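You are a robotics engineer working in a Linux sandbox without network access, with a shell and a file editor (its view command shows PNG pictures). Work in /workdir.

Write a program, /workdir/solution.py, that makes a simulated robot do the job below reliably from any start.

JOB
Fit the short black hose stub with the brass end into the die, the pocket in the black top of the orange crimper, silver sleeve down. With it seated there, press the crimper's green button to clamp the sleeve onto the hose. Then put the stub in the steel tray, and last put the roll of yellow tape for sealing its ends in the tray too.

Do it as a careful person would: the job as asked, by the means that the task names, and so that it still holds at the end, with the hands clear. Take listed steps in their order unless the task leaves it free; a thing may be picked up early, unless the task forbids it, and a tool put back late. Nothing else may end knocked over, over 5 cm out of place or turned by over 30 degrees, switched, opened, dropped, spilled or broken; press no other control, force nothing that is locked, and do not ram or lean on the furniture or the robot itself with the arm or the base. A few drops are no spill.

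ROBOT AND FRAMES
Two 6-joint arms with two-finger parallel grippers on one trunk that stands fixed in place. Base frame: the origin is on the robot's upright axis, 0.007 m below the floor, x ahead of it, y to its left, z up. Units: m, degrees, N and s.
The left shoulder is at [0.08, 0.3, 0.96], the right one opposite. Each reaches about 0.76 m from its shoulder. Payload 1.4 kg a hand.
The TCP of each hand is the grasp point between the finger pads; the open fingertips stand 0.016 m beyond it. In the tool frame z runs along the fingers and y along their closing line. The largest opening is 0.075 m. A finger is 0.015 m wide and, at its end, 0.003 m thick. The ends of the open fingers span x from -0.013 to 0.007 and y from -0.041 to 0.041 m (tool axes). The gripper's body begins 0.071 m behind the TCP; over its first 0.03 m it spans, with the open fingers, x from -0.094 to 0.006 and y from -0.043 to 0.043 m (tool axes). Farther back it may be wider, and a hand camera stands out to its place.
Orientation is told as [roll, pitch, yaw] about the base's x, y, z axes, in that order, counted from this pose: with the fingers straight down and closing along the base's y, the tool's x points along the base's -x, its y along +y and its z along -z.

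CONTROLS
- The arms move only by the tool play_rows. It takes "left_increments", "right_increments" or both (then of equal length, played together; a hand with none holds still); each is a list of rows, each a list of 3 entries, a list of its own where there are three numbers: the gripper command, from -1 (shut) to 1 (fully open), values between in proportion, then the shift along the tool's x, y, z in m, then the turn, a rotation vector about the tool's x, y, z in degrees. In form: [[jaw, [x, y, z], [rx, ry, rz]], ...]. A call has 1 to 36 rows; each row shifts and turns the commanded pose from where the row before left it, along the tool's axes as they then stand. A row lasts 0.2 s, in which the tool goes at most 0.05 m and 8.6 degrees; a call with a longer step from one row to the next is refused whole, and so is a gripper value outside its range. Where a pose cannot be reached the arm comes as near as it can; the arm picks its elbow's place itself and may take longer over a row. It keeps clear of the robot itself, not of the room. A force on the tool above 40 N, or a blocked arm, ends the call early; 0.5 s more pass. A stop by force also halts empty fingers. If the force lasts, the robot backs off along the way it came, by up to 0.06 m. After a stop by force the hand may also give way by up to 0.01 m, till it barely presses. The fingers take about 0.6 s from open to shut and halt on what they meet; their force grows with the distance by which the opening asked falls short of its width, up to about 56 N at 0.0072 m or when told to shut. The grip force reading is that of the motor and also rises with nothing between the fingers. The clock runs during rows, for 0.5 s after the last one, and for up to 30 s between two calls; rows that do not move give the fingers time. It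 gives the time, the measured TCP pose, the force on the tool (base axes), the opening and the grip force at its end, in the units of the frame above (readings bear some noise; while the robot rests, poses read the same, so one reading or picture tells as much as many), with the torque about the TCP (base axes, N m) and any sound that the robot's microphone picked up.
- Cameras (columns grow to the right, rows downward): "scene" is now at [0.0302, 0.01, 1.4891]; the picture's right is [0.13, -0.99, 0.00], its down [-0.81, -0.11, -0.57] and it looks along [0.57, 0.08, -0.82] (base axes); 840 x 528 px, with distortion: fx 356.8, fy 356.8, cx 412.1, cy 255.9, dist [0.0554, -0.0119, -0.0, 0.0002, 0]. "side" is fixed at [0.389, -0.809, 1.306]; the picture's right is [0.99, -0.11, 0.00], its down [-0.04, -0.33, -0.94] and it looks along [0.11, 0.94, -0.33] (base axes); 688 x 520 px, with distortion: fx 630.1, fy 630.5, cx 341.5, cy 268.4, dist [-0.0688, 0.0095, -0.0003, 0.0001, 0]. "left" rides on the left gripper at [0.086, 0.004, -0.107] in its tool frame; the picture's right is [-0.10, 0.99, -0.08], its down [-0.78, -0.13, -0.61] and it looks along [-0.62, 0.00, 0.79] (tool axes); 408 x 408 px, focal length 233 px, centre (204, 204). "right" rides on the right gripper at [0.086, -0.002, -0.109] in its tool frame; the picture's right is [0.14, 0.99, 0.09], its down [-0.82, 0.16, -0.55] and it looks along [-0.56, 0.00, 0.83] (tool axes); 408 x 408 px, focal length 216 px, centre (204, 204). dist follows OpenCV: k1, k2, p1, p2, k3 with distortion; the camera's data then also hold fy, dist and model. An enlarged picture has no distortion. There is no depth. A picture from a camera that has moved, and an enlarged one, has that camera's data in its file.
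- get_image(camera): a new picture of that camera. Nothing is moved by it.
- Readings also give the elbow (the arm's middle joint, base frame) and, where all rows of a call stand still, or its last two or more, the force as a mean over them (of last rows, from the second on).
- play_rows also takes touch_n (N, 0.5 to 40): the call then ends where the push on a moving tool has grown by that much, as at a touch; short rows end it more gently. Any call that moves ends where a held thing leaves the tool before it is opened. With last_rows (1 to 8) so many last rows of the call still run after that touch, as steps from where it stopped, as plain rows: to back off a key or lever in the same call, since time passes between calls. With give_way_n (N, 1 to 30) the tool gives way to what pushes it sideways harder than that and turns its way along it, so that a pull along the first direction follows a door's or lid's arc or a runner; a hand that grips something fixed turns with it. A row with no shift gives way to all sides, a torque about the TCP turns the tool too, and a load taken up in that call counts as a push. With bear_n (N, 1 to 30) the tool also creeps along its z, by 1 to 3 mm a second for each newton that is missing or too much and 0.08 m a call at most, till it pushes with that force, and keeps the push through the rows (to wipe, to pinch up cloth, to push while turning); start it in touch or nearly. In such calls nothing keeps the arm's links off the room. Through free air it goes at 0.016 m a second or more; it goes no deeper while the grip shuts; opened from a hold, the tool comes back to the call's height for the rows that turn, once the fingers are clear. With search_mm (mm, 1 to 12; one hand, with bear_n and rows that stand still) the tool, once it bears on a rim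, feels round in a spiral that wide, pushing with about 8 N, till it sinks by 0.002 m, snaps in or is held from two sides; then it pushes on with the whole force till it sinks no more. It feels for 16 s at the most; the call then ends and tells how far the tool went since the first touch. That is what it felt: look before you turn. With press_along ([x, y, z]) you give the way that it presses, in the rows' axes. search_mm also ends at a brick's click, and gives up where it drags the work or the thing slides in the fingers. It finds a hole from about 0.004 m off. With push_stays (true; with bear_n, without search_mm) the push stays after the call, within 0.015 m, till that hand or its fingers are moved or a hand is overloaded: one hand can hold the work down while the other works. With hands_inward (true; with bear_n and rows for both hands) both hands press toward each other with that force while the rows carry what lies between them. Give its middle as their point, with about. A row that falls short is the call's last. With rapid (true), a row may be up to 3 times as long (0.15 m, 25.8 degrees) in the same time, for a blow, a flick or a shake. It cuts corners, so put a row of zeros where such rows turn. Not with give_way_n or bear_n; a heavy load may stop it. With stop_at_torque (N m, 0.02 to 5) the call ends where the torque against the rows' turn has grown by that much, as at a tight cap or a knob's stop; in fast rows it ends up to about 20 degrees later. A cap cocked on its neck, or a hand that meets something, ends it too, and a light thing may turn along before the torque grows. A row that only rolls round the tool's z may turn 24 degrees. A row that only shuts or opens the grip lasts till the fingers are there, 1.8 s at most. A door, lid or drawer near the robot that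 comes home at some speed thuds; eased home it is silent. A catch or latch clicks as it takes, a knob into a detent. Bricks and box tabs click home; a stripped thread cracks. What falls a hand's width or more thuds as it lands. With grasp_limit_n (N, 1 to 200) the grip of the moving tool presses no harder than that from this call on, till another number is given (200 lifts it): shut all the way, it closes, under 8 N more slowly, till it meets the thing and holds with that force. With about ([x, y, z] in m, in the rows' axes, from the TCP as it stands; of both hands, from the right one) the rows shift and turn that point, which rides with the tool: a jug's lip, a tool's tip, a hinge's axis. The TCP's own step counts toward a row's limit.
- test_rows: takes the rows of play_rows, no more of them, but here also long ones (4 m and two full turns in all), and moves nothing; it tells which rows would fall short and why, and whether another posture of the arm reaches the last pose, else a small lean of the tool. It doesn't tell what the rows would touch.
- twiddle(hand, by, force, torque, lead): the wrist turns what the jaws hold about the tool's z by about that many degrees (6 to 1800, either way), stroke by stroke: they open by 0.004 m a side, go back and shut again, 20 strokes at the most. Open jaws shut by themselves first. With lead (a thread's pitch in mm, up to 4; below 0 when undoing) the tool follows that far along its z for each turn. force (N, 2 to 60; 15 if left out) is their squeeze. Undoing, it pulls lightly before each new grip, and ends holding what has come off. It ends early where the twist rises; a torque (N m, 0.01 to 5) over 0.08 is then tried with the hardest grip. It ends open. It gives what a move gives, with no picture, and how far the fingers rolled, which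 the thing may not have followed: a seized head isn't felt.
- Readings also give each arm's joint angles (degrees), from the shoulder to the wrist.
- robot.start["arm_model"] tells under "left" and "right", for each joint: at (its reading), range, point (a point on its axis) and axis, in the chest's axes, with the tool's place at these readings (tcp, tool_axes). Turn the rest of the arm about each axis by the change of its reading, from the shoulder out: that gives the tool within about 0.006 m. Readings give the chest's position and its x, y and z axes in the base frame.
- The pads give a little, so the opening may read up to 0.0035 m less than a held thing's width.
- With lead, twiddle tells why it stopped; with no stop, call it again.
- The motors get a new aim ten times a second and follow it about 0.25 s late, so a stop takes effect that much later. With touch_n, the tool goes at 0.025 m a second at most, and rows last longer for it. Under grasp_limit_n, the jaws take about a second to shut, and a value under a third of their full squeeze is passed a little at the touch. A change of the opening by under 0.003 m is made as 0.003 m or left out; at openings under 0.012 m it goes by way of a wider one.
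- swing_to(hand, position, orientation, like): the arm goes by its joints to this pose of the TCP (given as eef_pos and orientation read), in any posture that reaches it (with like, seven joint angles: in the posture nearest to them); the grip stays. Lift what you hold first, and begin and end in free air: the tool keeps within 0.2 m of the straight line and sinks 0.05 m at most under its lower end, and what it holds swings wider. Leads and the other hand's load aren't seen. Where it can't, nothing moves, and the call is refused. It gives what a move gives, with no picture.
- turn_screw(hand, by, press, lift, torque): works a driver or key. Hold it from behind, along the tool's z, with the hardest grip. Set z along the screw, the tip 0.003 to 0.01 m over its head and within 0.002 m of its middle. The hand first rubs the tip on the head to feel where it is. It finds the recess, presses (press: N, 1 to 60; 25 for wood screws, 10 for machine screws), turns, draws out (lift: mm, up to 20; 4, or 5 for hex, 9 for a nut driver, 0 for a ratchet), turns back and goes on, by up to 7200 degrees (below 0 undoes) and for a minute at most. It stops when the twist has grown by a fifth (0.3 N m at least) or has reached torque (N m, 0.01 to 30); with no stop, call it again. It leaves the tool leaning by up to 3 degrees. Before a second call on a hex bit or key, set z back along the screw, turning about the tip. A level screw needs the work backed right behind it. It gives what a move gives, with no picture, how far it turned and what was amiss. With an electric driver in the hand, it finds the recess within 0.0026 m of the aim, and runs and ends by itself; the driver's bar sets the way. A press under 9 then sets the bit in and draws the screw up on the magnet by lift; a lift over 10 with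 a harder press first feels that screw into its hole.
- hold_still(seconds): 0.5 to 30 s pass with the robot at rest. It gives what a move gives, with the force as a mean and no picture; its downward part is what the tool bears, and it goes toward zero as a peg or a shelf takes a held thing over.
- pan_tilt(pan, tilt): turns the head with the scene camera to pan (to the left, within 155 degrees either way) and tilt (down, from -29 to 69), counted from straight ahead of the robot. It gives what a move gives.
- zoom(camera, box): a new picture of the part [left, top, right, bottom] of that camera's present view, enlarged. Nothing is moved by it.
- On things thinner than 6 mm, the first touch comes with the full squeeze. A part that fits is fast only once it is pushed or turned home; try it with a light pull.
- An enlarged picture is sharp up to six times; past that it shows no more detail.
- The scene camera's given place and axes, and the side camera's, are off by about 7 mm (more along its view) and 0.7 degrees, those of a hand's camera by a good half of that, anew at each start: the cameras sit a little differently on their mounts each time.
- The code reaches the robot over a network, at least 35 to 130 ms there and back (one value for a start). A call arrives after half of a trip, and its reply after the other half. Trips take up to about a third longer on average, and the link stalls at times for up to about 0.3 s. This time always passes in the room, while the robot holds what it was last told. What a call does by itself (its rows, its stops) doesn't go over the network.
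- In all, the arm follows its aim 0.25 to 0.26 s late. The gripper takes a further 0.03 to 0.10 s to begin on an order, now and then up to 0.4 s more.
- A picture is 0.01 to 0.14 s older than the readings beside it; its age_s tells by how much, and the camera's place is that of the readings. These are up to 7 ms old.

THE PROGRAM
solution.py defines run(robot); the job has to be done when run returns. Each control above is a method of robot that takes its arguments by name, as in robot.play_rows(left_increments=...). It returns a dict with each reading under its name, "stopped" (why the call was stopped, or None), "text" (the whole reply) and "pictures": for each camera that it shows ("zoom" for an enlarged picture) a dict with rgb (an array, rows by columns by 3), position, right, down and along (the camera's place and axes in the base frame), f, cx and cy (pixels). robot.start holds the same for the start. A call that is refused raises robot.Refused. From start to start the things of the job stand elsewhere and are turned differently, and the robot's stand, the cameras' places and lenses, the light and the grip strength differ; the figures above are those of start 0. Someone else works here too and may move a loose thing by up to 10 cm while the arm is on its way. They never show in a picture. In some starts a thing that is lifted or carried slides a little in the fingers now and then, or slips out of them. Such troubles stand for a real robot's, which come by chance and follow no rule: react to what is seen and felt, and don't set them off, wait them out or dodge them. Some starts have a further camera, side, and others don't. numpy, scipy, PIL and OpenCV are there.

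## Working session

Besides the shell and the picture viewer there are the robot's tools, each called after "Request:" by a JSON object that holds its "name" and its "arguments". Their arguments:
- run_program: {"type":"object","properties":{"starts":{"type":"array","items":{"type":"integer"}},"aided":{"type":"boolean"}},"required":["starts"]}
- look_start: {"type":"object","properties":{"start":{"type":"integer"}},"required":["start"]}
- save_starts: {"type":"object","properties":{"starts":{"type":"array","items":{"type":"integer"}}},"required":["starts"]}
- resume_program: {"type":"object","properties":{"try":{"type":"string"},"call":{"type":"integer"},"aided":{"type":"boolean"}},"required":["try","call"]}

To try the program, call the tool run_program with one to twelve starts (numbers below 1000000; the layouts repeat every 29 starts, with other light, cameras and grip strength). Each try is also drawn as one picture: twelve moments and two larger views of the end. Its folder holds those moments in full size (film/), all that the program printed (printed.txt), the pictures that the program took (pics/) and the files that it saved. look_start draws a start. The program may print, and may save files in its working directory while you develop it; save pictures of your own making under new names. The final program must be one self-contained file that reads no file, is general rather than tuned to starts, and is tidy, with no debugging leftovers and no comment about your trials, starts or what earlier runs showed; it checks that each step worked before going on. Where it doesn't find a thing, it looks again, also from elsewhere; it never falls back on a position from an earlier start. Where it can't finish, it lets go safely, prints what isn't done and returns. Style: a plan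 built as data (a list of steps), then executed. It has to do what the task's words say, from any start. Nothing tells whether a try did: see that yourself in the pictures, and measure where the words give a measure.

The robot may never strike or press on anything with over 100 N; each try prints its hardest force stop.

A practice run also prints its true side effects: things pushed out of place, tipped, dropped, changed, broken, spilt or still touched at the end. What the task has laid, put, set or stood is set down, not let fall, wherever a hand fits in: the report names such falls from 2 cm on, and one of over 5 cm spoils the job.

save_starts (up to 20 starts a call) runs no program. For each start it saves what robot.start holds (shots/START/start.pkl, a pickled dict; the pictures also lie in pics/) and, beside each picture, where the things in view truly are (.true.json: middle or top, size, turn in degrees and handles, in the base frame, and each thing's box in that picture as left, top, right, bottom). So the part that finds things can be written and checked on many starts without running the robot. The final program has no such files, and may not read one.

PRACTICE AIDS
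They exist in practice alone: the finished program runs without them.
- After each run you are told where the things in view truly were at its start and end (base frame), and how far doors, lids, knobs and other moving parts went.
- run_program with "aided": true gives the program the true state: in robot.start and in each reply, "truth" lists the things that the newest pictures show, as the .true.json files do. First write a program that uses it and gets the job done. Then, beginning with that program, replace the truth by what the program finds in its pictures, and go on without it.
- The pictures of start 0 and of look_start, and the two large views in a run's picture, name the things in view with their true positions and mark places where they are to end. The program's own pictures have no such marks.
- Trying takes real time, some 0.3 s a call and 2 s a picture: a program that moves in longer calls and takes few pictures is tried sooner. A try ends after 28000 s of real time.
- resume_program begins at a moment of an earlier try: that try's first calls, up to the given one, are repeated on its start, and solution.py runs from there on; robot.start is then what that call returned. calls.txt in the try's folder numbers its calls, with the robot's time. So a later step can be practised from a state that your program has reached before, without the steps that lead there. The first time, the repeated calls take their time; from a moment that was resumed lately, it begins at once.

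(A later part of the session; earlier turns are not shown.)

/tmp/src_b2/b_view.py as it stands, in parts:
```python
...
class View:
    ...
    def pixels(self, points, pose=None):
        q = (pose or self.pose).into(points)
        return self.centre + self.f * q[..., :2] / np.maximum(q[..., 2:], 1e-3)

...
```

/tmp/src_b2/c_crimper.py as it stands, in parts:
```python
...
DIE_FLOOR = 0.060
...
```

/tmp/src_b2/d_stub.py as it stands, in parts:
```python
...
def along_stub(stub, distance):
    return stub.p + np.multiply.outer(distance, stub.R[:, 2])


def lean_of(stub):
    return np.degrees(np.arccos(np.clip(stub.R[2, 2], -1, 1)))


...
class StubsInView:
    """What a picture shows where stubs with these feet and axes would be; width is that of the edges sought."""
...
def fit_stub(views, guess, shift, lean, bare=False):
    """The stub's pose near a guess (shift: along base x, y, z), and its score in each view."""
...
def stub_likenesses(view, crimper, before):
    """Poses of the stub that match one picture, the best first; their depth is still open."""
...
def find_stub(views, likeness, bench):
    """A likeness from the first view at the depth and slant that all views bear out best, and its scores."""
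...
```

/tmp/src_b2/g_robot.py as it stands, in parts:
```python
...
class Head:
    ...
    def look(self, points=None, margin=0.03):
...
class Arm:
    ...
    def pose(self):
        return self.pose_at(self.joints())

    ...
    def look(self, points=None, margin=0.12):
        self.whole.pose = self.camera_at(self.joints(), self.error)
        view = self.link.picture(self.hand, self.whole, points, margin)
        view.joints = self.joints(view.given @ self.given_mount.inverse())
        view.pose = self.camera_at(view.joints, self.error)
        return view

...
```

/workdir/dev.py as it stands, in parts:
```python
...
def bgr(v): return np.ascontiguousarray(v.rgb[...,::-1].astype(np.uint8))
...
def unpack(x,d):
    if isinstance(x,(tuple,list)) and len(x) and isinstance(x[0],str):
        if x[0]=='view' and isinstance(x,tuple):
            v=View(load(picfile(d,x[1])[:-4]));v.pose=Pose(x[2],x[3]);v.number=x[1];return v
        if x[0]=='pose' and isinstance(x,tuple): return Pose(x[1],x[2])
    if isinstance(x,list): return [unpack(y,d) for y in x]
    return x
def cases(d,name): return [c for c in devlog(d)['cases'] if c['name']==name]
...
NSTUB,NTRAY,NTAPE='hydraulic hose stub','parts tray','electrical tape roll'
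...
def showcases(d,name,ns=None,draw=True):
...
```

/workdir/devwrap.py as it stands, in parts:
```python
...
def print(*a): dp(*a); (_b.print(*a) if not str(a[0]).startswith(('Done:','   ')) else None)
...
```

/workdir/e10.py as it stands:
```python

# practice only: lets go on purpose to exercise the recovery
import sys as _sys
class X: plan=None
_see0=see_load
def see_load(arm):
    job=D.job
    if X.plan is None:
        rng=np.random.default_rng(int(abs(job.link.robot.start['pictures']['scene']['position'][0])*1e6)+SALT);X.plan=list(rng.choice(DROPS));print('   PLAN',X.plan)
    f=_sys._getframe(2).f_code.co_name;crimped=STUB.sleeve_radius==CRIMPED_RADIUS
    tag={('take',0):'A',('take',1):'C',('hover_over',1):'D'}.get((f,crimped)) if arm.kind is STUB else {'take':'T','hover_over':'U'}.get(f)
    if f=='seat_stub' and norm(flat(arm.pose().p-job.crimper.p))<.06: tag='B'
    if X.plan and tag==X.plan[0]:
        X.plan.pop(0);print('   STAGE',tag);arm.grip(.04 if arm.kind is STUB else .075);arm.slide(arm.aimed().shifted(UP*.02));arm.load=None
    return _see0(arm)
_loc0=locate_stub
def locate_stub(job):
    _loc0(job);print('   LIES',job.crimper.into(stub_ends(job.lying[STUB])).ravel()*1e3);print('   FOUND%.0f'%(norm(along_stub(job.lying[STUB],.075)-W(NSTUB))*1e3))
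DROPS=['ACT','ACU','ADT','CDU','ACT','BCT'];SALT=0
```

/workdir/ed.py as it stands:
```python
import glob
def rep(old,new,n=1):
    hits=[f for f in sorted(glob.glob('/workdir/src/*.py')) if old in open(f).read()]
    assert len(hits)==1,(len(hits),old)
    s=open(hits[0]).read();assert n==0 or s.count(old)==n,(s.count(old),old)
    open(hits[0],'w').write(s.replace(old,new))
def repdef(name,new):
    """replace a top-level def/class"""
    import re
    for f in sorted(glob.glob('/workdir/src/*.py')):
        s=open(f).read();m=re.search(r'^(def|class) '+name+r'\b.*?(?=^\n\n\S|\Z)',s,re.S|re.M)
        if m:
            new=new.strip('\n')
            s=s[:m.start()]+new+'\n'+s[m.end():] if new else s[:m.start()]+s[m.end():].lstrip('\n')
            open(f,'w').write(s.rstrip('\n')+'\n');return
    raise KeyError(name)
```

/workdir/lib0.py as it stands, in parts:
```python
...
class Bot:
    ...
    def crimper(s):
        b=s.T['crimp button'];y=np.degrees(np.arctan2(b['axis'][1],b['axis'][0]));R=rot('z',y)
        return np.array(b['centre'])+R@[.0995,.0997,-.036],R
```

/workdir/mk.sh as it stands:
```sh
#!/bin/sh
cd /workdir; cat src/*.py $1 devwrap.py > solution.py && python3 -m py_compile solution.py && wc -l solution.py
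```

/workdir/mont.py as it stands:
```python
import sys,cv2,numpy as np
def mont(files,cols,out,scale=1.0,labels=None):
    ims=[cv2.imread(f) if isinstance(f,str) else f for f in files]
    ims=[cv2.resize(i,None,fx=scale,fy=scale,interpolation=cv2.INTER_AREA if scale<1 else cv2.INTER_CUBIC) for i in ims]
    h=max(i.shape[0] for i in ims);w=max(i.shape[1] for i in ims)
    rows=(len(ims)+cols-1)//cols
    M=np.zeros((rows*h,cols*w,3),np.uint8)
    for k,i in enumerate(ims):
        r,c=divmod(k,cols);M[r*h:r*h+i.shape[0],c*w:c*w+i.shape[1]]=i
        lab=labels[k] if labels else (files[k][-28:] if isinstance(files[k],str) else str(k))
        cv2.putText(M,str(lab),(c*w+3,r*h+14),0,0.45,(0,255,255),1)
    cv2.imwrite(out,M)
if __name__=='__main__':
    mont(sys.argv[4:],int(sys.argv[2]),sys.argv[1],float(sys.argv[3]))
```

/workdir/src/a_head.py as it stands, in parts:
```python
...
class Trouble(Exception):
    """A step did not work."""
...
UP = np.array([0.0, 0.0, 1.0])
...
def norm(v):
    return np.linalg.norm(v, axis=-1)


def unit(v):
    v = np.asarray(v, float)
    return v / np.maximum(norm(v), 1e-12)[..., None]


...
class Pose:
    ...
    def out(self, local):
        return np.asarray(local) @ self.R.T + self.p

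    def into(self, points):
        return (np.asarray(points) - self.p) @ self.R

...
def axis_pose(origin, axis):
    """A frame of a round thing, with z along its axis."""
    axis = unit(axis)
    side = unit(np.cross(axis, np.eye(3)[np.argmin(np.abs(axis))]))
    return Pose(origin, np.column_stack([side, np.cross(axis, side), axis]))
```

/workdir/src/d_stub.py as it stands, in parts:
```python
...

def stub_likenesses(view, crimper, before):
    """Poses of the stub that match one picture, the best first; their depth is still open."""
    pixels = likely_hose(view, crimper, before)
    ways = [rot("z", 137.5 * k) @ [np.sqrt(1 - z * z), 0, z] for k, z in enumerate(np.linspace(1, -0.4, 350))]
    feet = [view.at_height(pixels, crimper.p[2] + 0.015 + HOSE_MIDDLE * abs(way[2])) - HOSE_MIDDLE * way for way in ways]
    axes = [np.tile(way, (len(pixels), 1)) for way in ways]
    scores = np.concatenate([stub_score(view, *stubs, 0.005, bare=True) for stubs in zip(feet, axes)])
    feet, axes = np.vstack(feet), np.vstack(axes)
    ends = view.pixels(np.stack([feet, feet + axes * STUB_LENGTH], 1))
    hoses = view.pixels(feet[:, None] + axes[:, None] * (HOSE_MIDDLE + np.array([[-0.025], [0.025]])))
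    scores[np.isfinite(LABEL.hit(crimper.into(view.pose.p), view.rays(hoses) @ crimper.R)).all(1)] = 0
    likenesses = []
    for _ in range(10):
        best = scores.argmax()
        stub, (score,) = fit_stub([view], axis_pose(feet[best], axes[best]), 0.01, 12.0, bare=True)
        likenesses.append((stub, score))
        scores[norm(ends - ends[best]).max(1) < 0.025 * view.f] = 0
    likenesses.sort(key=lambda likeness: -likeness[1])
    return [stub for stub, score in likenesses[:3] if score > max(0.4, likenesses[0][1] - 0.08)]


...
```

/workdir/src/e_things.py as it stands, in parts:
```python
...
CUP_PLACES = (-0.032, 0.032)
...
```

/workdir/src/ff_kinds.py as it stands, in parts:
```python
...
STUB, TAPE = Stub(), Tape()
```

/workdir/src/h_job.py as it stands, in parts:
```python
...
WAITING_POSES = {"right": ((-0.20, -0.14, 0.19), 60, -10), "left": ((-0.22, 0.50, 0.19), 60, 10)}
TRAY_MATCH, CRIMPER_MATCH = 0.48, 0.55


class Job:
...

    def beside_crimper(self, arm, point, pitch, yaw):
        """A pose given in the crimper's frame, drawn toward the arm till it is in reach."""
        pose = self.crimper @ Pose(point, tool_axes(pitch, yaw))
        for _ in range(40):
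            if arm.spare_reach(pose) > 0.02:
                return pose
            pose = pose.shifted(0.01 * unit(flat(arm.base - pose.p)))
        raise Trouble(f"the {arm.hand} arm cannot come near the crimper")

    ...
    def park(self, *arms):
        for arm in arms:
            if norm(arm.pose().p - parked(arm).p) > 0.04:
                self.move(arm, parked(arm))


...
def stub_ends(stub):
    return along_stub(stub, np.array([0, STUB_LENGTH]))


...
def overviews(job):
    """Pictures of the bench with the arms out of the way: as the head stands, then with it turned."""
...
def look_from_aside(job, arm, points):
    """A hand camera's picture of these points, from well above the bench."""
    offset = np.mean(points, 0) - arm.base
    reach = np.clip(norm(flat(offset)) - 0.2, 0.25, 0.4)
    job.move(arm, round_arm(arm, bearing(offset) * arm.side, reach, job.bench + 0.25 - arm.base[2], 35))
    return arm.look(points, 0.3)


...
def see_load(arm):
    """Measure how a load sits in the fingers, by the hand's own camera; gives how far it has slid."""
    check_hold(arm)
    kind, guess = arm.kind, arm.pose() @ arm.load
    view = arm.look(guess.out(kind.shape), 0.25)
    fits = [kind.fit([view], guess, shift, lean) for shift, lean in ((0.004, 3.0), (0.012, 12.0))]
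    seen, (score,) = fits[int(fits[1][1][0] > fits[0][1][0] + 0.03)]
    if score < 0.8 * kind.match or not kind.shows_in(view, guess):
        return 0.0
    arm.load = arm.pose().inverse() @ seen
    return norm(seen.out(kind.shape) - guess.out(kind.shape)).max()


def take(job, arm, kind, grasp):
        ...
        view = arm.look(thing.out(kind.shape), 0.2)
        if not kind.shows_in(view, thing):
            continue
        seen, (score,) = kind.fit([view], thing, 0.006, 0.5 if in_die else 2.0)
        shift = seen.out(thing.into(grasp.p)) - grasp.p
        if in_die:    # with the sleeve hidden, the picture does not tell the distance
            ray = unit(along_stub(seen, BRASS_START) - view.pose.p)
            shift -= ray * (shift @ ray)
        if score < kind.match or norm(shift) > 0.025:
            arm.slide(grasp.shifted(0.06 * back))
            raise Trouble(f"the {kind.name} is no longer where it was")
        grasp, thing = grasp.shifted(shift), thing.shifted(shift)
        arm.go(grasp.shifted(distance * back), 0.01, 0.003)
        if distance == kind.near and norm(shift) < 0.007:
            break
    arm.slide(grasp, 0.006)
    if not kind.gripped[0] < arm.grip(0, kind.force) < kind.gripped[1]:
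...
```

Request:
{"name": "run_program", "arguments": {"starts": [58,59,61,62,63,65,66,67], "aided": true}}

```text
start 58: the program ran to its end; ended at 400 s after 246 calls; force stops 0; side effects: electrical tape roll was let fall 5 cm into its place; picture: runs/024_start58/film.png
truly, at the start (base frame, m): hydraulic hose stub middle [0.474, -0.128, 0.968], turned -103.0 degrees; crimp button middle [0.6, -0.296, 0.923], slid to -0.0 (shut 0.0, open 0.004); parts tray middle [0.499, 0.127, 0.904], turned -7.0 degrees; electrical tape roll middle [0.514, 0.281, 0.896], turned 26.0 degrees; rusty brake rotor middle [0.496, -0.617, 0.905], turned 88.0 degrees; wheel spacer middle [0.766, 0.205, 0.895], turned 37.0 degrees; crimper jaw middle [0.704, -0.24, 0.966], slid to 0.0 (shut 0.0, open 0.018)
truly, at the end (base frame, m): hydraulic hose stub middle [0.474, 0.144, 0.902], turned 109.0 degrees; crimp button middle [0.6, -0.296, 0.923], slid to -0.0 (shut 0.0, open 0.004); parts tray middle [0.499, 0.128, 0.904], turned -7.0 degrees; electrical tape roll middle [0.552, 0.102, 0.9], turned 14.0 degrees; rusty brake rotor middle [0.496, -0.617, 0.905], turned 88.0 degrees
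truly, parts that move: crimp button slides from 0 (shut) to 4 (open) mm: -0 at the start, -0 to 4 on the way, -0 at the end; crimper jaw slides from 0 (shut) to 18 (open) mm: 0 at the start, 0 to 14.1 on the way, 0.7 at the end; drill chuck turns from 0 (shut) to 360 (open) degrees: 0 at the start, 0 to 0 on the way, 0 at the end; drill press switch turns from 0 (shut) to 90 (open) degrees: 0 at the start, 0 to 0 on the way, 0 at the end; drill quill slides from 0 (shut) to 85 (open) mm: -0 at the start, -0 to -0 on the way, -0 at the end
Could not take the clamped stub: the stub slipped out of the fingers.
Could not take the clamped stub: the stub is no longer where it was.
Could not lay the stub in the tray: the stub slipped out of the fingers.
Could not lay the tape in the tray: the roll slipped out of the fingers.
calls 246 time 398.9

start 59: the program ran to its end; ended at 355 s after 237 calls; force stops 0; side effects: none; picture: runs/024_start59/film.png
truly, at the start (base frame, m): hydraulic hose stub middle [0.462, -0.014, 0.97], turned -87.0 degrees; crimper die top [0.704, -0.041, 0.949], turned -84.0 degrees; crimp button middle [0.616, -0.15, 0.925], slid to -0.0 (shut 0.0, open 0.004); parts tray middle [0.448, 0.183, 0.906], turned -109.0 degrees; electrical tape roll middle [0.484, 0.388, 0.898], turned -62.0 degrees; wheel spacer middle [0.618, 0.459, 0.897], turned 145.0 degrees; rusty brake rotor middle [0.602, -0.51, 0.907], turned 93.0 degrees
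truly, at the end (base frame, m): hydraulic hose stub middle [0.44, 0.154, 0.904], turned -157.0 degrees; crimp button middle [0.616, -0.15, 0.925], slid to -0.0 (shut 0.0, open 0.004); parts tray middle [0.446, 0.183, 0.906], turned -109.0 degrees; electrical tape roll middle [0.481, 0.222, 0.902], turned -80.0 degrees; drill chuck middle [0.572, 0.649, 1.181], turned to 0.0 degrees (shut 0.0, open 360.0); drill press switch middle [0.51, 0.643, 1.359], turned to -0.0 degrees (shut 0.0, open 90.0); drill quill middle [0.572, 0.649, 1.304], slid to -0.0 (shut 0.0, open 0.085); rusty brake rotor middle [0.602, -0.51, 0.907], turned 93.0 degrees; wheel spacer middle [0.618, 0.459, 0.897], turned 145.0 degrees
truly, parts that move: crimp button slides from 0 (shut) to 4 (open) mm: -0 at the start, -0 to 4 on the way, -0 at the end; drill chuck turns from 0 (shut) to 360 (open) degrees: 0 at the start, 0 to 0 on the way, 0 at the end; drill press switch turns from 0 (shut) to 90 (open) degrees: -0 at the start, -0 to -0 on the way, -0 at the end; drill quill slides from 0 (shut) to 85 (open) mm: -0 at the start, -0 to -0 on the way, -0 at the end; drill feed lever turns from 0 (shut) to 85 (open) degrees: -0 at the start, -0 to -0 on the way, -0 at the end; crimper jaw slides from 0 (shut) to 18 (open) mm: 0 at the start, 0 to 13.6 on the way, 0.7 at the end
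Could not pick up the stub: the stub slipped out of the fingers.
Could not take the clamped stub: the stub slipped out of the fingers.
Could not pick up the tape: the roll slipped out of the fingers.
calls 237 time 354.3

start 61: the program ran to its end; ended at 366 s after 237 calls; force stops 0; side effects: none; picture: runs/024_start61/film.png
truly, at the start (base frame, m): hydraulic hose stub middle [0.491, -0.063, 0.953], turned -87.0 degrees; crimper die top [0.731, -0.104, 0.932], turned -86.0 degrees; crimp button middle [0.638, -0.21, 0.908], slid to -0.0 (shut 0.0, open 0.004); parts tray middle [0.465, 0.121, 0.89], turned -72.0 degrees; electrical tape roll middle [0.431, 0.418, 0.882], turned -45.0 degrees; crimper jaw middle [0.733, -0.139, 0.951], slid to 0.0 (shut 0.0, open 0.018); rusty brake rotor middle [0.647, -0.626, 0.89], turned 111.0 degrees; wheel spacer middle [0.725, 0.333, 0.88], turned 133.0 degrees
truly, at the end (base frame, m): hydraulic hose stub middle [0.461, 0.101, 0.888], turned 38.0 degrees; crimper die top [0.731, -0.104, 0.932], turned -86.0 degrees; crimp button middle [0.638, -0.21, 0.908], slid to -0.0 (shut 0.0, open 0.004); parts tray middle [0.465, 0.122, 0.89], turned -72.0 degrees; electrical tape roll middle [0.466, 0.186, 0.886], turned -18.0 degrees; drill chuck middle [0.628, 0.591, 1.164], turned to 0.0 degrees (shut 0.0, open 360.0); drill press switch middle [0.565, 0.587, 1.342], turned to 0.0 degrees (shut 0.0, open 90.0); drill quill middle [0.628, 0.591, 1.287], slid to -0.0 (shut 0.0, open 0.085)
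truly, parts that move: crimp button slides from 0 (shut) to 4 (open) mm: -0 at the start, -0 to 4 on the way, -0 at the end; crimper jaw slides from 0 (shut) to 18 (open) mm: 0 at the start, 0 to 14.2 on the way, 0.7 at the end; drill chuck turns from 0 (shut) to 360 (open) degrees: 0 at the start, 0 to 0 on the way, 0 at the end; drill press switch turns from 0 (shut) to 90 (open) degrees: 0 at the start, 0 to 0 on the way, 0 at the end; drill quill slides from 0 (shut) to 85 (open) mm: -0 at the start, -0 to -0 on the way, -0 at the end; drill feed lever turns from 0 (shut) to 85 (open) degrees: -0 at the start, -0 to -0 on the way, -0 at the end
Could not pick up the stub: the stub slipped out of the fingers.
Could not take the clamped stub: the stub slipped out of the fingers.
Could not pick up the tape: the roll is no longer where it was.
Could not pick up the tape: the roll slipped out of the fingers.
calls 237 time 364.8

start 62: the program ran to its end; ended at 374 s after 236 calls; force stops 0; side effects: none; picture: runs/024_start62/film.png
truly, at the start (base frame, m): hydraulic hose stub middle [0.46, -0.037, 0.951], turned -84.0 degrees; crimper die top [0.694, -0.105, 0.93], turned -93.0 degrees; crimp button middle [0.59, -0.2, 0.906], slid to -0.0 (shut 0.0, open 0.004); parts tray middle [0.491, 0.147, 0.888], turned 92.0 degrees; electrical tape roll middle [0.514, 0.402, 0.88], turned 76.0 degrees; rusty brake rotor middle [0.514, -0.592, 0.888], turned 120.0 degrees; wheel spacer middle [0.704, 0.419, 0.878], turned 117.0 degrees; crimper jaw middle [0.692, -0.139, 0.949], slid to 0.0 (shut 0.0, open 0.018)
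truly, at the end (base frame, m): hydraulic hose stub middle [0.462, 0.165, 0.886], turned 172.0 degrees; crimp button middle [0.59, -0.2, 0.906], slid to -0.0 (shut 0.0, open 0.004); parts tray middle [0.491, 0.147, 0.888], turned 92.0 degrees; electrical tape roll middle [0.513, 0.11, 0.884], turned 109.0 degrees; rusty brake rotor middle [0.514, -0.592, 0.888], turned 120.0 degrees; drill press switch middle [0.602, 0.6, 1.34], turned to -0.0 degrees (shut 0.0, open 90.0); drill chuck middle [0.665, 0.597, 1.162], turned to 0.0 degrees (shut 0.0, open 360.0); drill quill middle [0.665, 0.597, 1.285], slid to -0.0 (shut 0.0, open 0.085)
truly, parts that move: crimp button slides from 0 (shut) to 4 (open) mm: -0 at the start, -0 to 3.1 on the way, -0 at the end; crimper jaw slides from 0 (shut) to 18 (open) mm: 0 at the start, 0 to 14.2 on the way, 0.7 at the end; drill press switch turns from 0 (shut) to 90 (open) degrees: -0 at the start, -0 to -0 on the way, -0 at the end; drill chuck turns from 0 (shut) to 360 (open) degrees: 0 at the start, 0 to 0 on the way, 0 at the end; drill quill slides from 0 (shut) to 85 (open) mm: -0 at the start, -0 to -0 on the way, -0 at the end; drill feed lever turns from 0 (shut) to 85 (open) degrees: -0 at the start, -0 to -0 on the way, -0 at the end
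Could not pick up the stub: the stub slipped out of the fingers.
Could not lay the stub in the tray: the stub slipped out of the fingers.
Could not pick up the tape: the roll is no longer where it was.
Could not pick up the tape: the roll slipped out of the fingers.
Could not pick up the tape: the roll slipped out of the fingers.
calls 236 time 373.2

start 63: the program ran to its end; ended at 352 s after 224 calls; force stops 0; side effects: none; picture: runs/024_start63/film.png
truly, at the start (base frame, m): hydraulic hose stub middle [0.476, -0.087, 0.966], turned -100.0 degrees; crimp button middle [0.604, -0.249, 0.921], slid to -0.0 (shut 0.0, open 0.004); parts tray middle [0.492, 0.113, 0.902], turned -88.0 degrees; electrical tape roll middle [0.462, 0.322, 0.894], turned -155.0 degrees; rusty brake rotor middle [0.529, -0.58, 0.903], turned 94.0 degrees; crimper jaw middle [0.707, -0.189, 0.964], slid to 0.0 (shut 0.0, open 0.018)
truly, at the end (base frame, m): hydraulic hose stub middle [0.508, 0.135, 0.9], turned 24.0 degrees; crimp button middle [0.604, -0.249, 0.921], slid to -0.0 (shut 0.0, open 0.004); parts tray middle [0.491, 0.112, 0.902], turned -88.0 degrees; electrical tape roll middle [0.461, 0.075, 0.898], turned 166.0 degrees; rusty brake rotor middle [0.529, -0.58, 0.903], turned 94.0 degrees; drill chuck middle [0.689, 0.548, 1.176], turned to 0.0 degrees (shut 0.0, open 360.0); drill press switch middle [0.627, 0.552, 1.355], turned to 0.0 degrees (shut 0.0, open 90.0)
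truly, parts that move: crimp button slides from 0 (shut) to 4 (open) mm: -0 at the start, -0 to 4 on the way, -0 at the end; crimper jaw slides from 0 (shut) to 18 (open) mm: 0 at the start, 0 to 14.2 on the way, 0.7 at the end; drill chuck turns from 0 (shut) to 360 (open) degrees: 0 at the start, 0 to 0 on the way, 0 at the end; drill quill slides from 0 (shut) to 85 (open) mm: -0 at the start, -0 to -0 on the way, -0 at the end; drill press switch turns from 0 (shut) to 90 (open) degrees: 0 at the start, 0 to 0 on the way, 0 at the end
Could not take the clamped stub: the stub slipped out of the fingers.
Could not lay the stub in the tray: the stub slipped out of the fingers.
Could not lay the tape in the tray: the roll slipped out of the fingers.
calls 224 time 350.9

start 65: the program ran to its end; ended at 338 s after 288 calls; force stops 0; side effects: hydraulic hose stub was let fall 4 cm into its place; picture: runs/024_start65/film.png
truly, at the start (base frame, m): hydraulic hose stub middle [0.437, -0.139, 0.967], turned -103.0 degrees; crimper die top [0.668, -0.226, 0.946], turned -97.0 degrees; crimp button middle [0.557, -0.313, 0.922], slid to -0.0 (shut 0.0, open 0.004); parts tray middle [0.457, 0.066, 0.904], turned 67.0 degrees; electrical tape roll middle [0.512, 0.28, 0.896], turned 134.0 degrees; crimper jaw middle [0.664, -0.26, 0.965], slid to 0.0 (shut 0.0, open 0.018); rusty brake rotor middle [0.458, -0.63, 0.904], turned 43.0 degrees; wheel spacer middle [0.726, 0.204, 0.894], turned 122.0 degrees
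truly, at the end (base frame, m): hydraulic hose stub middle [0.65, -0.204, 1.018], turned -112.0 degrees; crimper die top [0.668, -0.226, 0.946], turned -97.0 degrees; crimp button middle [0.557, -0.313, 0.922], slid to -0.0 (shut 0.0, open 0.004); parts tray middle [0.457, 0.066, 0.904], turned 67.0 degrees; electrical tape roll middle [0.512, 0.28, 0.896], turned 134.0 degrees; rusty brake rotor middle [0.458, -0.63, 0.904], turned 43.0 degrees; drill chuck middle [0.693, 0.476, 1.178], turned to 0.0 degrees (shut 0.0, open 360.0); drill press switch middle [0.631, 0.484, 1.356], turned to 0.0 degrees (shut 0.0, open 90.0)
truly, parts that move: crimp button slides from 0 (shut) to 4 (open) mm: -0 at the start, -0 to 4 on the way, -0 at the end; crimper jaw slides from 0 (shut) to 18 (open) mm: 0 at the start, 0 to 14.2 on the way, 0.7 at the end; drill chuck turns from 0 (shut) to 360 (open) degrees: 0 at the start, 0 to 0 on the way, 0 at the end; drill press switch turns from 0 (shut) to 90 (open) degrees: 0 at the start, 0 to 0 on the way, 0 at the end; drill quill slides from 0 (shut) to 85 (open) mm: -0 at the start, -0 to -0 on the way, -0 at the end; drill feed lever turns from 0 (shut) to 85 (open) degrees: -0 at the start, -0 to -0 on the way, -0 at the end
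Could not pick up the stub: the stub slipped out of the fingers.
Could not take the clamped stub: the stub slipped out of the fingers.
Could not take the clamped stub: the hose stub is not to be seen.
Could not take the clamped stub: the hose stub is not to be seen.
Could not take the clamped stub: the hose stub is not to be seen.
Could not take the clamped stub: the hose stub is not to be seen.
Could not take the clamped stub: the hose stub is not to be seen.
Not done: take the clamped stub; lay the stub in the tray; see that the stub is in the tray; pick up the tape; lay the tape in the tray; see that the tape is in the tray; clear the hands.
calls 288 time 335.1

start 66: the program ran to its end; ended at 275 s after 117 calls; force stops 0; side effects: hose stub was dropped, not set down; picture: runs/024_start66/film.png
truly, at the start (base frame, m): hydraulic hose stub middle [0.466, -0.046, 0.951], turned -94.0 degrees; crimp button middle [0.613, -0.199, 0.906], slid to -0.0 (shut 0.0, open 0.004); parts tray middle [0.471, 0.145, 0.888], turned -86.0 degrees; electrical tape roll middle [0.445, 0.351, 0.88], turned -85.0 degrees; wheel spacer middle [0.699, 0.402, 0.878], turned 81.0 degrees; rusty brake rotor middle [0.585, -0.618, 0.888], turned 111.0 degrees; crimper jaw middle [0.709, -0.129, 0.949], slid to 0.0 (shut 0.0, open 0.018)
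truly, at the end (base frame, m): hydraulic hose stub middle [0.952, -0.124, 0.893], turned 20.0 degrees; crimp button middle [0.613, -0.199, 0.906], slid to -0.0 (shut 0.0, open 0.004); parts tray middle [0.471, 0.145, 0.888], turned -86.0 degrees; electrical tape roll middle [0.445, 0.351, 0.88], turned -85.0 degrees; drill chuck middle [0.617, 0.602, 1.162], turned to 0.0 degrees (shut 0.0, open 360.0); drill press switch middle [0.554, 0.599, 1.34], turned to 0.0 degrees (shut 0.0, open 90.0); drill quill middle [0.617, 0.602, 1.285], slid to -0.0 (shut 0.0, open 0.085); rusty brake rotor middle [0.585, -0.618, 0.888], turned 111.0 degrees
truly, parts that move: crimp button slides from 0 (shut) to 4 (open) mm: -0 at the start, -0 to -0 on the way, -0 at the end; crimper jaw slides from 0 (shut) to 18 (open) mm: 0 at the start, 0 to 0 on the way, 0 at the end; drill chuck turns from 0 (shut) to 360 (open) degrees: 0 at the start, 0 to 0 on the way, 0 at the end; drill press switch turns from 0 (shut) to 90 (open) degrees: 0 at the start, 0 to 0 on the way, 0 at the end; drill quill slides from 0 (shut) to 85 (open) mm: -0 at the start, -0 to -0 on the way, -0 at the end; drill feed lever turns from 0 (shut) to 85 (open) degrees: -0 at the start, -0 to -0 on the way, -0 at the end
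Could not seat the stub in the die: the stub slipped out of the fingers.
Could not pick up the stub: the stub is out of reach.
Could not pick up the stub: the stub is out of reach.
Could not pick up the stub: the stub is out of reach.
Could not pick up the stub: the stub is out of reach.
Could not pick up the stub: the stub is out of reach.
Could not pick up the stub: the stub is out of reach.
Not done: pick up the stub; seat the stub in the die; bring the hand to the button; see that the stub is seated; press the green button; see that the stub stayed seated; take the clamped stub; lay the stub in the tray; see that the stub is in the tray; pick up the tape; lay the tape in the tray; see that the tape is in the tray; clear the hands.
calls 117 time 274.9

start 67: the program ran to its end; ended at 454 s after 270 calls; force stops 0; side effects: none; picture: runs/024_start67/film.png
truly, at the start (base frame, m): hydraulic hose stub middle [0.456, -0.03, 0.96], turned -89.0 degrees; crimper die top [0.697, -0.074, 0.939], turned -88.0 degrees; crimp button middle [0.6, -0.176, 0.915], slid to -0.0 (shut 0.0, open 0.004); parts tray middle [0.508, 0.22, 0.896], turned 4.0 degrees; electrical tape roll middle [0.471, 0.437, 0.888], turned -133.0 degrees; rusty brake rotor middle [0.529, -0.515, 0.897], turned 55.0 degrees; wheel spacer middle [0.646, 0.415, 0.887], turned 105.0 degrees; crimper jaw middle [0.698, -0.108, 0.958], slid to 0.0 (shut 0.0, open 0.018)
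truly, at the end (base frame, m): hydraulic hose stub middle [0.519, 0.249, 0.894], turned -98.0 degrees; crimper die top [0.697, -0.074, 0.939], turned -88.0 degrees; crimp button middle [0.6, -0.176, 0.915], slid to -0.0 (shut 0.0, open 0.004); parts tray middle [0.509, 0.22, 0.896], turned 4.0 degrees; electrical tape roll middle [0.439, 0.195, 0.892], turned 142.0 degrees; rusty brake rotor middle [0.529, -0.515, 0.897], turned 55.0 degrees; drill chuck middle [0.617, 0.624, 1.171], turned to 0.0 degrees (shut 0.0, open 360.0); drill press switch middle [0.555, 0.623, 1.349], turned to -0.0 degrees (shut 0.0, open 90.0); drill quill middle [0.617, 0.624, 1.294], slid to -0.0 (shut 0.0, open 0.085)
truly, parts that move: crimp button slides from 0 (shut) to 4 (open) mm: -0 at the start, -0 to 4 on the way, -0 at the end; crimper jaw slides from 0 (shut) to 18 (open) mm: 0 at the start, 0 to 13.4 on the way, 0.8 at the end; drill chuck turns from 0 (shut) to 360 (open) degrees: 0 at the start, 0 to 0 on the way, 0 at the end; drill press switch turns from 0 (shut) to 90 (open) degrees: -0 at the start, -0 to -0 on the way, -0 at the end; drill quill slides from 0 (shut) to 85 (open) mm: -0 at the start, -0 to -0 on the way, -0 at the end; drill feed lever turns from 0 (shut) to 85 (open) degrees: -0 at the start, -0 to -0 on the way, -0 at the end
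Could not take the clamped stub: the stub slipped out of the fingers.
Could not lay the stub in the tray: the stub slipped out of the fingers.
Could not take the clamped stub: the stub is no longer where it was.
Could not pick up the tape: the roll slipped out of the fingers.
Could not lay the tape in the tray: the roll slipped out of the fingers.
calls 270 time 452.9
```

```bash
cd /workdir && python3 s9.py 24
```

```text
58: (-243,58,4)-(-237,58,154) FOUND3 r72°c0.5,l0.7 G17.2@43 L91/2/-19° let@62 h135 m1,0 r72°c0.2,l0.9 G0.0@66 - r80°c0.2,l0.8 r26°c0.8,l0.7 G16.6@95 
  C < the stub slipped out of the fingers.> (-2,5,63)-(-27,-12,210) FOUND3 - r91°c0.2,l0.8 r21°c0.3,l1.0 < the stub is no longer where it was.> (-1,5,62)-(-26,-12,210) FOUND2 - r91°c0.2,l0.8 r21°c0.2,l1.1 G16.6@146(lag4) L78/5/-11° r22°c0.2,l1.0 
  D < the stub slipped out of the fingers.> (-192,276,15)-(-335,319,13) FOUND2 l6°c0.7,l2.0 l9°c0.0,l1.4 r21°c2.1,l1.3 r26°c0.3,l1.0 G17.0@174 L80/8/-6°R l9°c0.0,l1.3 let@186 h16 m1,-1 l18°c0.1,l1.9 - G61.1@206 L82/0/-70° l20°c0.0,l1.0 
  U < the roll slipped out of the fingers.> l19°c0.1,l1.0 r44°c5.9,l0.3 G64.4@227 L88/0/-69° l21°c0.0,l1.0 let@239 h14 m0,-1
59: (-240,52,3)-(-237,52,153) FOUND3 r71°c0.6,l0.7 G17.9@41 
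  A < the stub slipped out of the fingers.> (-242,52,3)-(-238,51,153) FOUND3 r71°c0.6,l0.7 G17.2@64 L91/3/-19° let@105 h135 m2,0 r71°c0.2,l0.9 G0.0@109 l82°c0.8,l0.6 l10°c0.1,l1.4 r81°c0.2,l0.8 r21°c0.3,l0.9 G16.7@136 
  C < the stub slipped out of the fingers.> (-4,2,61)-(-4,2,211) FOUND3 l83°c0.6,l0.6 l9°c0.1,l1.2 r83°c0.2,l0.8 r21°c0.3,l1.0 G16.8@160 L80/3/-10° r21°c0.3,l0.9 let@173 h24 m0,-9 l11°c0.0,l2.2 - G63.1@194 
  T < the roll slipped out of the fingers.> l11°c0.0,l2.3 - G61.5@213 L81/1/-77° l13°c0.0,l1.0 l13°c0.0,l1.2 let@230 h14 m0,-1
61: (-242,56,6)-(-238,55,156) FOUND3 r73°c0.4,l0.7 G16.6@41 
  A < the stub slipped out of the fingers.> (-244,58,6)-(-242,58,156) FOUND3 r73°c0.4,l0.7 G16.6@64 L91/-2/-17° let@101 h136 m1,-1 r71°c0.2,l0.9 G0.0@105 l90°c12.7,l0.1 l7°c0.1,l1.3 r82°c0.2,l0.8 r18°c0.2,l1.0 G17.0@134 
  C < the stub slipped out of the fingers.> (-6,7,64)-(43,6,206) FOUND2 - r76°c0.9,l0.6 r20°c0.2,l1.3 G17.2@159 L57/4/4° r19°c0.2,l0.9 let@170 h21 m9,-5 l15°c0.1,l0.9 - < the roll is no longer where it was.> l23°c0.3,l0.9 - G65.2@200 
  T < the roll slipped out of the fingers.> l16°c0.2,l1.1 - G64.4@218 L84/1/-71° l19°c0.2,l0.7 let@230 h14 m0,0
62: (-236,57,4)-(-236,57,154) FOUND3 r71°c0.7,l0.8 G16.8@42 
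  A < the stub slipped out of the fingers.> (-247,55,7)-(-241,55,157) FOUND4 r70°c0.7,l1.0 G17.0@66 L90/1/-20° let@85 h135 m2,0 r71°c0.2,l0.9 G0.0@89 l87°c4.9,l0.3 l9°c0.1,l1.1 r78°c0.3,l0.8 r17°c0.2,l1.3 G16.8@116 L84/2/-13° r17°c0.2,l1.3 
  D < the stub slipped out of the fingers.> (-265,289,13)-(-213,148,8) FOUND7 l7°c0.7,l1.0 l10°c0.1,l1.0 r24°c2.3,l0.7 r25°c0.2,l1.0 G16.8@142(lag6) L75/9/4° l10°c0.1,l1.0 L69/18/-1°(s18) let@155 h16 m1,0 l17°c0.1,l1.1 - < the roll is no longer where it was.> l17°c0.1,l1.0 - G62.8@184 
  T < the roll slipped out of the fingers.> l17°c0.1,l0.9 - G64.0@202 !203left < the roll slipped out of the fingers.> l19°c0.2,l0.9 - G64.9@218 L86/2/-70° l20°c0.0,l1.2 let@229 h14 m0,0
63: (-239,54,4)-(-236,53,154) FOUND2 r71°c0.5,l0.8 G17.8@44 L91/1/-19° let@67 h135 m4,0 r71°c0.2,l0.9 G0.0@71 - r79°c0.3,l0.8 r18°c0.2,l1.1 G16.4@98(lag4) 
  C < the stub slipped out of the fingers.> (2,5,58)-(4,5,208) FOUND2 - r79°c0.3,l0.8 r18°c0.2,l1.1 G16.8@125 L85/2/-12° r18°c0.2,l1.1 
  D < the stub slipped out of the fingers.> (-291,295,14)-(-258,148,9) FOUND6 l6°c1.0,l0.6 l15°c0.1,l1.3 r24°c3.2,l0.4 r25°c0.1,l1.0 G16.8@152(lag5) L78/8/6° l16°c0.1,l1.5 let@164 h17 m5,-2 l12°c0.0,l2.3 - G64.4@184 L86/1/-76° l14°c0.0,l1.0 
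  U < the roll slipped out of the fingers.> l14°c0.0,l1.0 r32°c0.2,l0.9 G65.1@206 L86/1/-74° l16°c0.0,l1.3 let@217 h14 m1,-1
65: (-244,59,7)-(-241,59,157) FOUND3 r72°c0.5,l0.8 G17.2@46 
  A < the stub slipped out of the fingers.> (-243,57,6)-(-243,57,156) FOUND1 r73°c0.6,l0.7 G18.0@69 L90/-3/-18° let@96 h136 m1,-1 r72°c0.2,l0.9 G0.0@100 - r79°c0.3,l0.8 r13°c0.1,l1.3 G16.5@128 
  C < the stub slipped out of the fingers.> < the hose stub is not to be seen.> < the hose stub is not to be seen.> < the hose stub is not to be seen.> < the hose stub is not to be seen.> < the hose stub is not to be seen.>
66: (-243,60,5)-(-239,60,154) FOUND2 r71°c0.5,l0.8 G17.9@41 L91/1/-18° 
  B < the stub slipped out of the fingers.> (236,-116,11)-(246,32,36) FOUND2 - - - < the stub is out of reach.> (240,-116,9)-(249,32,34) FOUND3 - - - < the stub is out of reach.> (237,-116,11)-(248,32,35) FOUND2 - - - < the stub is out of reach.> (237,-116,11)-(247,32,36) FOUND2 - - - < the stub is out of reach.> (237,-116,11)-(247,32,36) FOUND2 - - - < the stub is out of reach.> (236,-116,11)-(246,32,36) FOUND2 - - - < the stub is out of reach.>
67: (-242,51,3)-(-238,50,153) FOUND3 r71°c0.6,l0.8 G17.9@41 L91/0/-17° let@78 h135 m1,0 r71°c0.2,l0.9 G0.0@82 l84°c1.4,l0.5 l16°c0.2,l1.3 r80°c0.3,l0.8 r37°c1.2,l0.7 G17.1@111 
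  C < the stub slipped out of the fingers.> (-6,-3,65)-(43,38,200) FOUND2 l80°c2.2,l0.4 l10°c0.1,l1.3 r73°c0.7,l0.6 r39°c1.2,l0.7 G16.8@138 L67/4/4° r39°c1.2,l0.7 
  D < the stub slipped out of the fingers.> (-136,276,12)-(-262,357,14) FOUND2 l7°c0.9,l1.5 l9°c0.1,l1.3 r45°c5.2,l0.6 r40°c0.9,l0.8 < the stub is no longer where it was.> (-83,242,13)-(-210,322,16) FOUND2 l13°c1.2,l2.2 l15°c0.0,l1.1 r48°c8.8,l0.4 r40°c0.6,l0.8 G17.1@181 L87/4/-14°R l14°c0.0,l1.1 let@193 h15 m0,0 l29°c0.2,l0.9 - G65.2@213 !214left < the roll slipped out of the fingers.> l30°c0.2,l0.9 - G65.2@229 L85/3/-60° l30°c0.0,l1.0 
  U < the roll slipped out of the fingers.> l12°c0.1,l1.0 r41°c5.6,l0.2 G64.7@250 L84/1/-76° l14°c0.0,l1.0 L88/2/-75°(s8) let@263 h13 m0,0
```

```bash
cd /workdir && grep -n "STAGE C" -A16 runs/024_start58/dev.txt | cut -c1-150 | grep -v "find_t\|fit_tape\|choose" ; grep -n "STAGE C" -A16 runs/024_start65/dev.txt | cut -c1-150| grep -v "find_t\|fit_tape"; python3 - <<'E'
exec(open('dev.py').read())
d='runs/024_start65'
c=[c for c in cases(d,'stub_likenesses') if c['n']>128][0];v,cr,_=unpack(c['args'],d)
p=v.pixels(cr.out(UP*.12));A=[cv2.resize(cv2.getRectSubPix(bgr(v),(102,102),tuple(map(float,p))),(408,408),interpolation=cv2.INTER_CUBIC)]
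d='runs/024_start58'
A+=showcases(d,'fit_stub',range(110,122))[:2]
cv2.imwrite('/tmp/h.png',np.hstack(A))
E
```

```text
63:   STAGE C
64-Could not take the clamped stub: the stub slipped out of the fingers.
68-   [103] stub_likenesses 3.4s 3
69-   [104] fit_stub 0.1s score [0.54] foot [56.6 -8.7 14.1] lean 8.5 (true 11) err [ 62.5 -20.7 -47.7]
70-   [107] find_stub 0.9s score [0.66, 0.65] foot [-2.1  5.3 63.2] lean 11.6 (true 11) err [-2.7  1.1  0.7]
71-   LIES [ -2.1   5.3  63.2 -27.  -11.6 210.2]
72-   FOUND3
76-   [112] fit_stub 0.1s score [0.48] foot [10.2  4.  76.4] lean 11.6 (true 11) err [ 9.6 -1.8 13.9]
77-   [115] fit_stub 0.1s score [0.47] foot [-6.5  1.3 77.4] lean 11.7 (true 11) err [-7.7 -2.6 14.9]
78-   [119] fit_stub 0.1s score [0.42] foot [12.1  3.9 78.9] lean 11.5 (true 11) err [11.7 -1.9 16.5]
79-Could not take the clamped stub: the stub is no longer where it was.
78:   STAGE C
79-Could not take the clamped stub: the stub slipped out of the fingers.
83-   [136] stub_likenesses 3.9s 3
84-   [137] fit_stub 0.2s score [0.42] foot [-337.9  159.8    4.9] lean 14.2 (true 28) err [-288.   161.5  -54.4]
85-   [138] fit_stub 0.2s score [0.41] foot [-339.7  160.     7.6] lean 14.7 (true 28) err [-289.1  161.5  -51.8]
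86-   [139] fit_stub 0.1s score [0.4] foot [-341.1  160.    14.1] lean 13.0 (true 28) err [-293.4  162.5  -44.8]
87-   [145] stub_likenesses 3.5s 3
88-   [146] fit_stub 0.1s score [0.3] foot [-348.8  161.5    8.7] lean 33.8 (true 28) err [-333.5  213.4  -60.9]
89-   [147] fit_stub 0.2s score [0.29] foot [-353.9  162.4   19.8] lean 33.6 (true 28) err [-339.   214.3  -49.7]
90-   [148] fit_stub 0.2s score [0.34] foot [-408.4  199.6    2.4] lean 2.3 (true 28) err [-362.2  221.8  -54.6]
91-   [154] stub_likenesses 3.5s 3
92-   [155] fit_stub 0.2s score [0.34] foot [-407.6  199.7   -0.8] lean 2.4 (true 28) err [-361.2  221.8  -57.8]
93-   [156] fit_stub 0.1s score [0.4] foot [ 63.7 -21.7  16.6] lean 26.5 (true 28) err [ 59.5 -23.6 -48.3]
94-   [157] fit_stub 0.1s score [0.4] foot [ 69.2 -23.3  12. ] lean 26.3 (true 28) err [ 65.2 -25.7 -52.8]
```

View /tmp/h.png

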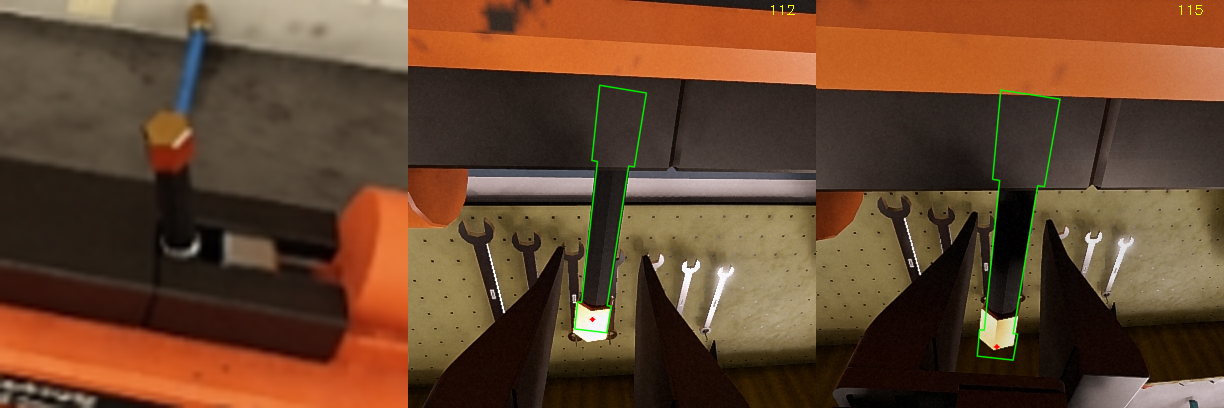

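```bash
cd /workdir && grep -h -B1 "no longer" runs/02[134]*/dev.txt | grep fit_ | cut -c1-60; python3 - <<'E'
exec(open('dev.py').read())
np.set_printoptions(precision=2,suppress=True)
d='runs/024_start65'
c=[c for c in cases(d,'stub_likenesses') if c['n']>128][0];v,cr,_=unpack(c['args'],d)
z=unpack([c for c in cases(d,'fit_stub') if c['n']==156][0]['args'],d)[0][0]
for w in v,z:
  for g in UP,UP+unit(v.pose.p-cr.p):
    s,sc=fit_stub([w],axis_pose(cr.out(UP*DIE_FLOOR),g),.01,12.,True);print(sc,cr.into(s.p)*1e3,lean_of(s),(along_stub(s,.075)-c['truth'][NSTUB][0])*1e3,StubsInView(w,s.p[None],s.R[None,:,2],.001).broadside)
E
python3 - <<'E'
import glob,re
S=[]
for f in glob.glob('/workdir/runs/02[134]*/dev.txt'):
    t=open(f).read()
    if 'stayed seated' not in t: continue
    t=t.split('stayed seated')[1].split(' grip ')[0]
    S.append(min(float(x) for x in re.findall(r'fit_stub \S+ score \[([\d.]+)\]',t)))
print(sorted(S))
E
```

```text
   [382] fit_stub 0.1s score [0.23] foot [-228.4  648.2   30
   [126] fit_tape 0.1s score [0.1] at [526.7 333.3 881.1] er
   [125] fit_tape 0.1s score [0.1] at [535.5 266.6 893.2] er
   [119] fit_stub 0.1s score [0.42] foot [12.1  3.9 78.9] le
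   [183] fit_tape 0.1s score [0.1] at [439.  422.8 878.1] er
   [168] fit_tape 0.1s score [0.] at [512.7 396.8 848.7] err
   [157] fit_stub 0.1s score [0.16] foot [-122.   288.    12
[np.float64(0.4580228568122959)] [23.82 -7.41 58.13] 31.466261714065684 [12.34 -5.27 -9.9 ] [0.45]
[np.float64(0.4595962477047993)] [11.9  -4.46 67.02] 31.542145873485687 [ 0.7  -0.99 -1.06] [0.45]
[np.float64(0.48680842605402697)] [13.28 -5.86 59.67] 28.06990865468379 [ 7.22 -2.85 -6.15] [0.52]
[np.float64(0.4940716127823665)] [ 5.36 -3.7  66.54] 28.433612383136353 [-1.04  0.2   0.5 ] [0.51]Traceback (most recent call last):
  File "<stdin>", line 7, in <module>
ValueError: min() iterable argument is empty
```

```bash
cd /workdir && cat > p3.py <<'E'
from ed import *
rep('''def stub_likenesses(view, crimper, before):
    """Poses of the stub that match one picture, the best first; their depth is still open."""''','''def stub_likenesses(view, crimper, before, sockets=()):
    """Poses of the stub that match one picture, the best first: on the bench or leaning in one of the sockets."""''')
rep('''    likenesses = []
    for _ in range(10):
        best = scores.argmax()
        stub, (score,) = fit_stub([view], axis_pose(feet[best], axes[best]), 0.01, 12.0, bare=True)
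        likenesses.append((stub, score))
        scores[norm(ends - ends[best]).max(1) < 0.025 * view.f] = 0
    likenesses.sort(key=lambda likeness: -likeness[1])
    return [stub for stub, score in likenesses[:3] if score > max(0.4, likenesses[0][1] - 0.08)]
''','''    guesses = [axis_pose(socket, 2 * UP + unit(view.pose.p - socket)) for socket in sockets]
    for _ in range(10):
        best = scores.argmax()
        guesses.append(axis_pose(feet[best], axes[best]))
        scores[norm(ends - ends[best]).max(1) < 0.025 * view.f] = 0
    fits = sorted((fit_stub([view], guess, 0.01, 12.0, bare=True) for guess in guesses), key=lambda fit: -fit[1][0])
    return [stub for stub, (score,) in fits[:3] if score > max(0.35, fits[0][1][0] - 0.08)]
''')
repdef('locate_stub','''
def locate_stub(job):
    """Look for the stub with the head, then with the hands' cameras till two views agree."""
    job.lying[STUB] = None
    for view in overviews(job):
        for likeness in stub_likenesses(view, job.crimper, job.first_view, job.sockets()):
            views = [job.head.look(stub_ends(likeness), 0.08)]
            likeness, (score,) = fit_stub(views, likeness, 0.008, 8.0, bare=True)
            if score < FAINT * STUB.match:
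                continue
            arms = sorted(job.arms, key=lambda arm: norm(likeness.p - arm.base))
            for arm, agreement in zip(arms, (1.0, FAINT)):
                views.append(look_from_aside(job, arm, stub_ends(likeness)))
                job.park(arm)
                stub, scores = find_stub(views, likeness, job.bench)
                if max(scores) > STUB.match and sorted(scores)[-2] > agreement * STUB.match:
                    job.lying[STUB] = stub
                    return
    raise Trouble("the hose stub is not to be seen")
''')
rep('''TRAY_MATCH, CRIMPER_MATCH = 0.48, 0.55
''','''TRAY_MATCH, CRIMPER_MATCH = 0.48, 0.55
FAINT = 0.8    # share of a thing's matching score that will do where it is expected
''')
rep('''    def beside_crimper(self''','''    def sockets(self):
        """The floors of the die and of the holder's cups."""
        cups = [self.holder.out([0, y, 0.005]) for y in CUP_PLACES if self.holder is not None]
        return [self.crimper.out(UP * DIE_FLOOR), *cups]

    def beside_crimper(self''')
rep('score < 0.8 * kind.match','score < FAINT * kind.match')
rep('if score < kind.match or norm(shift)','if score < FAINT * kind.match or norm(shift)')
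E
python3 p3.py; sed -i "s/^DROPS=.*/DROPS=['AACC','CCC','ACC'];SALT=1/" e10.py; ./mk.sh e10.py
```

```text
2099 solution.py
```

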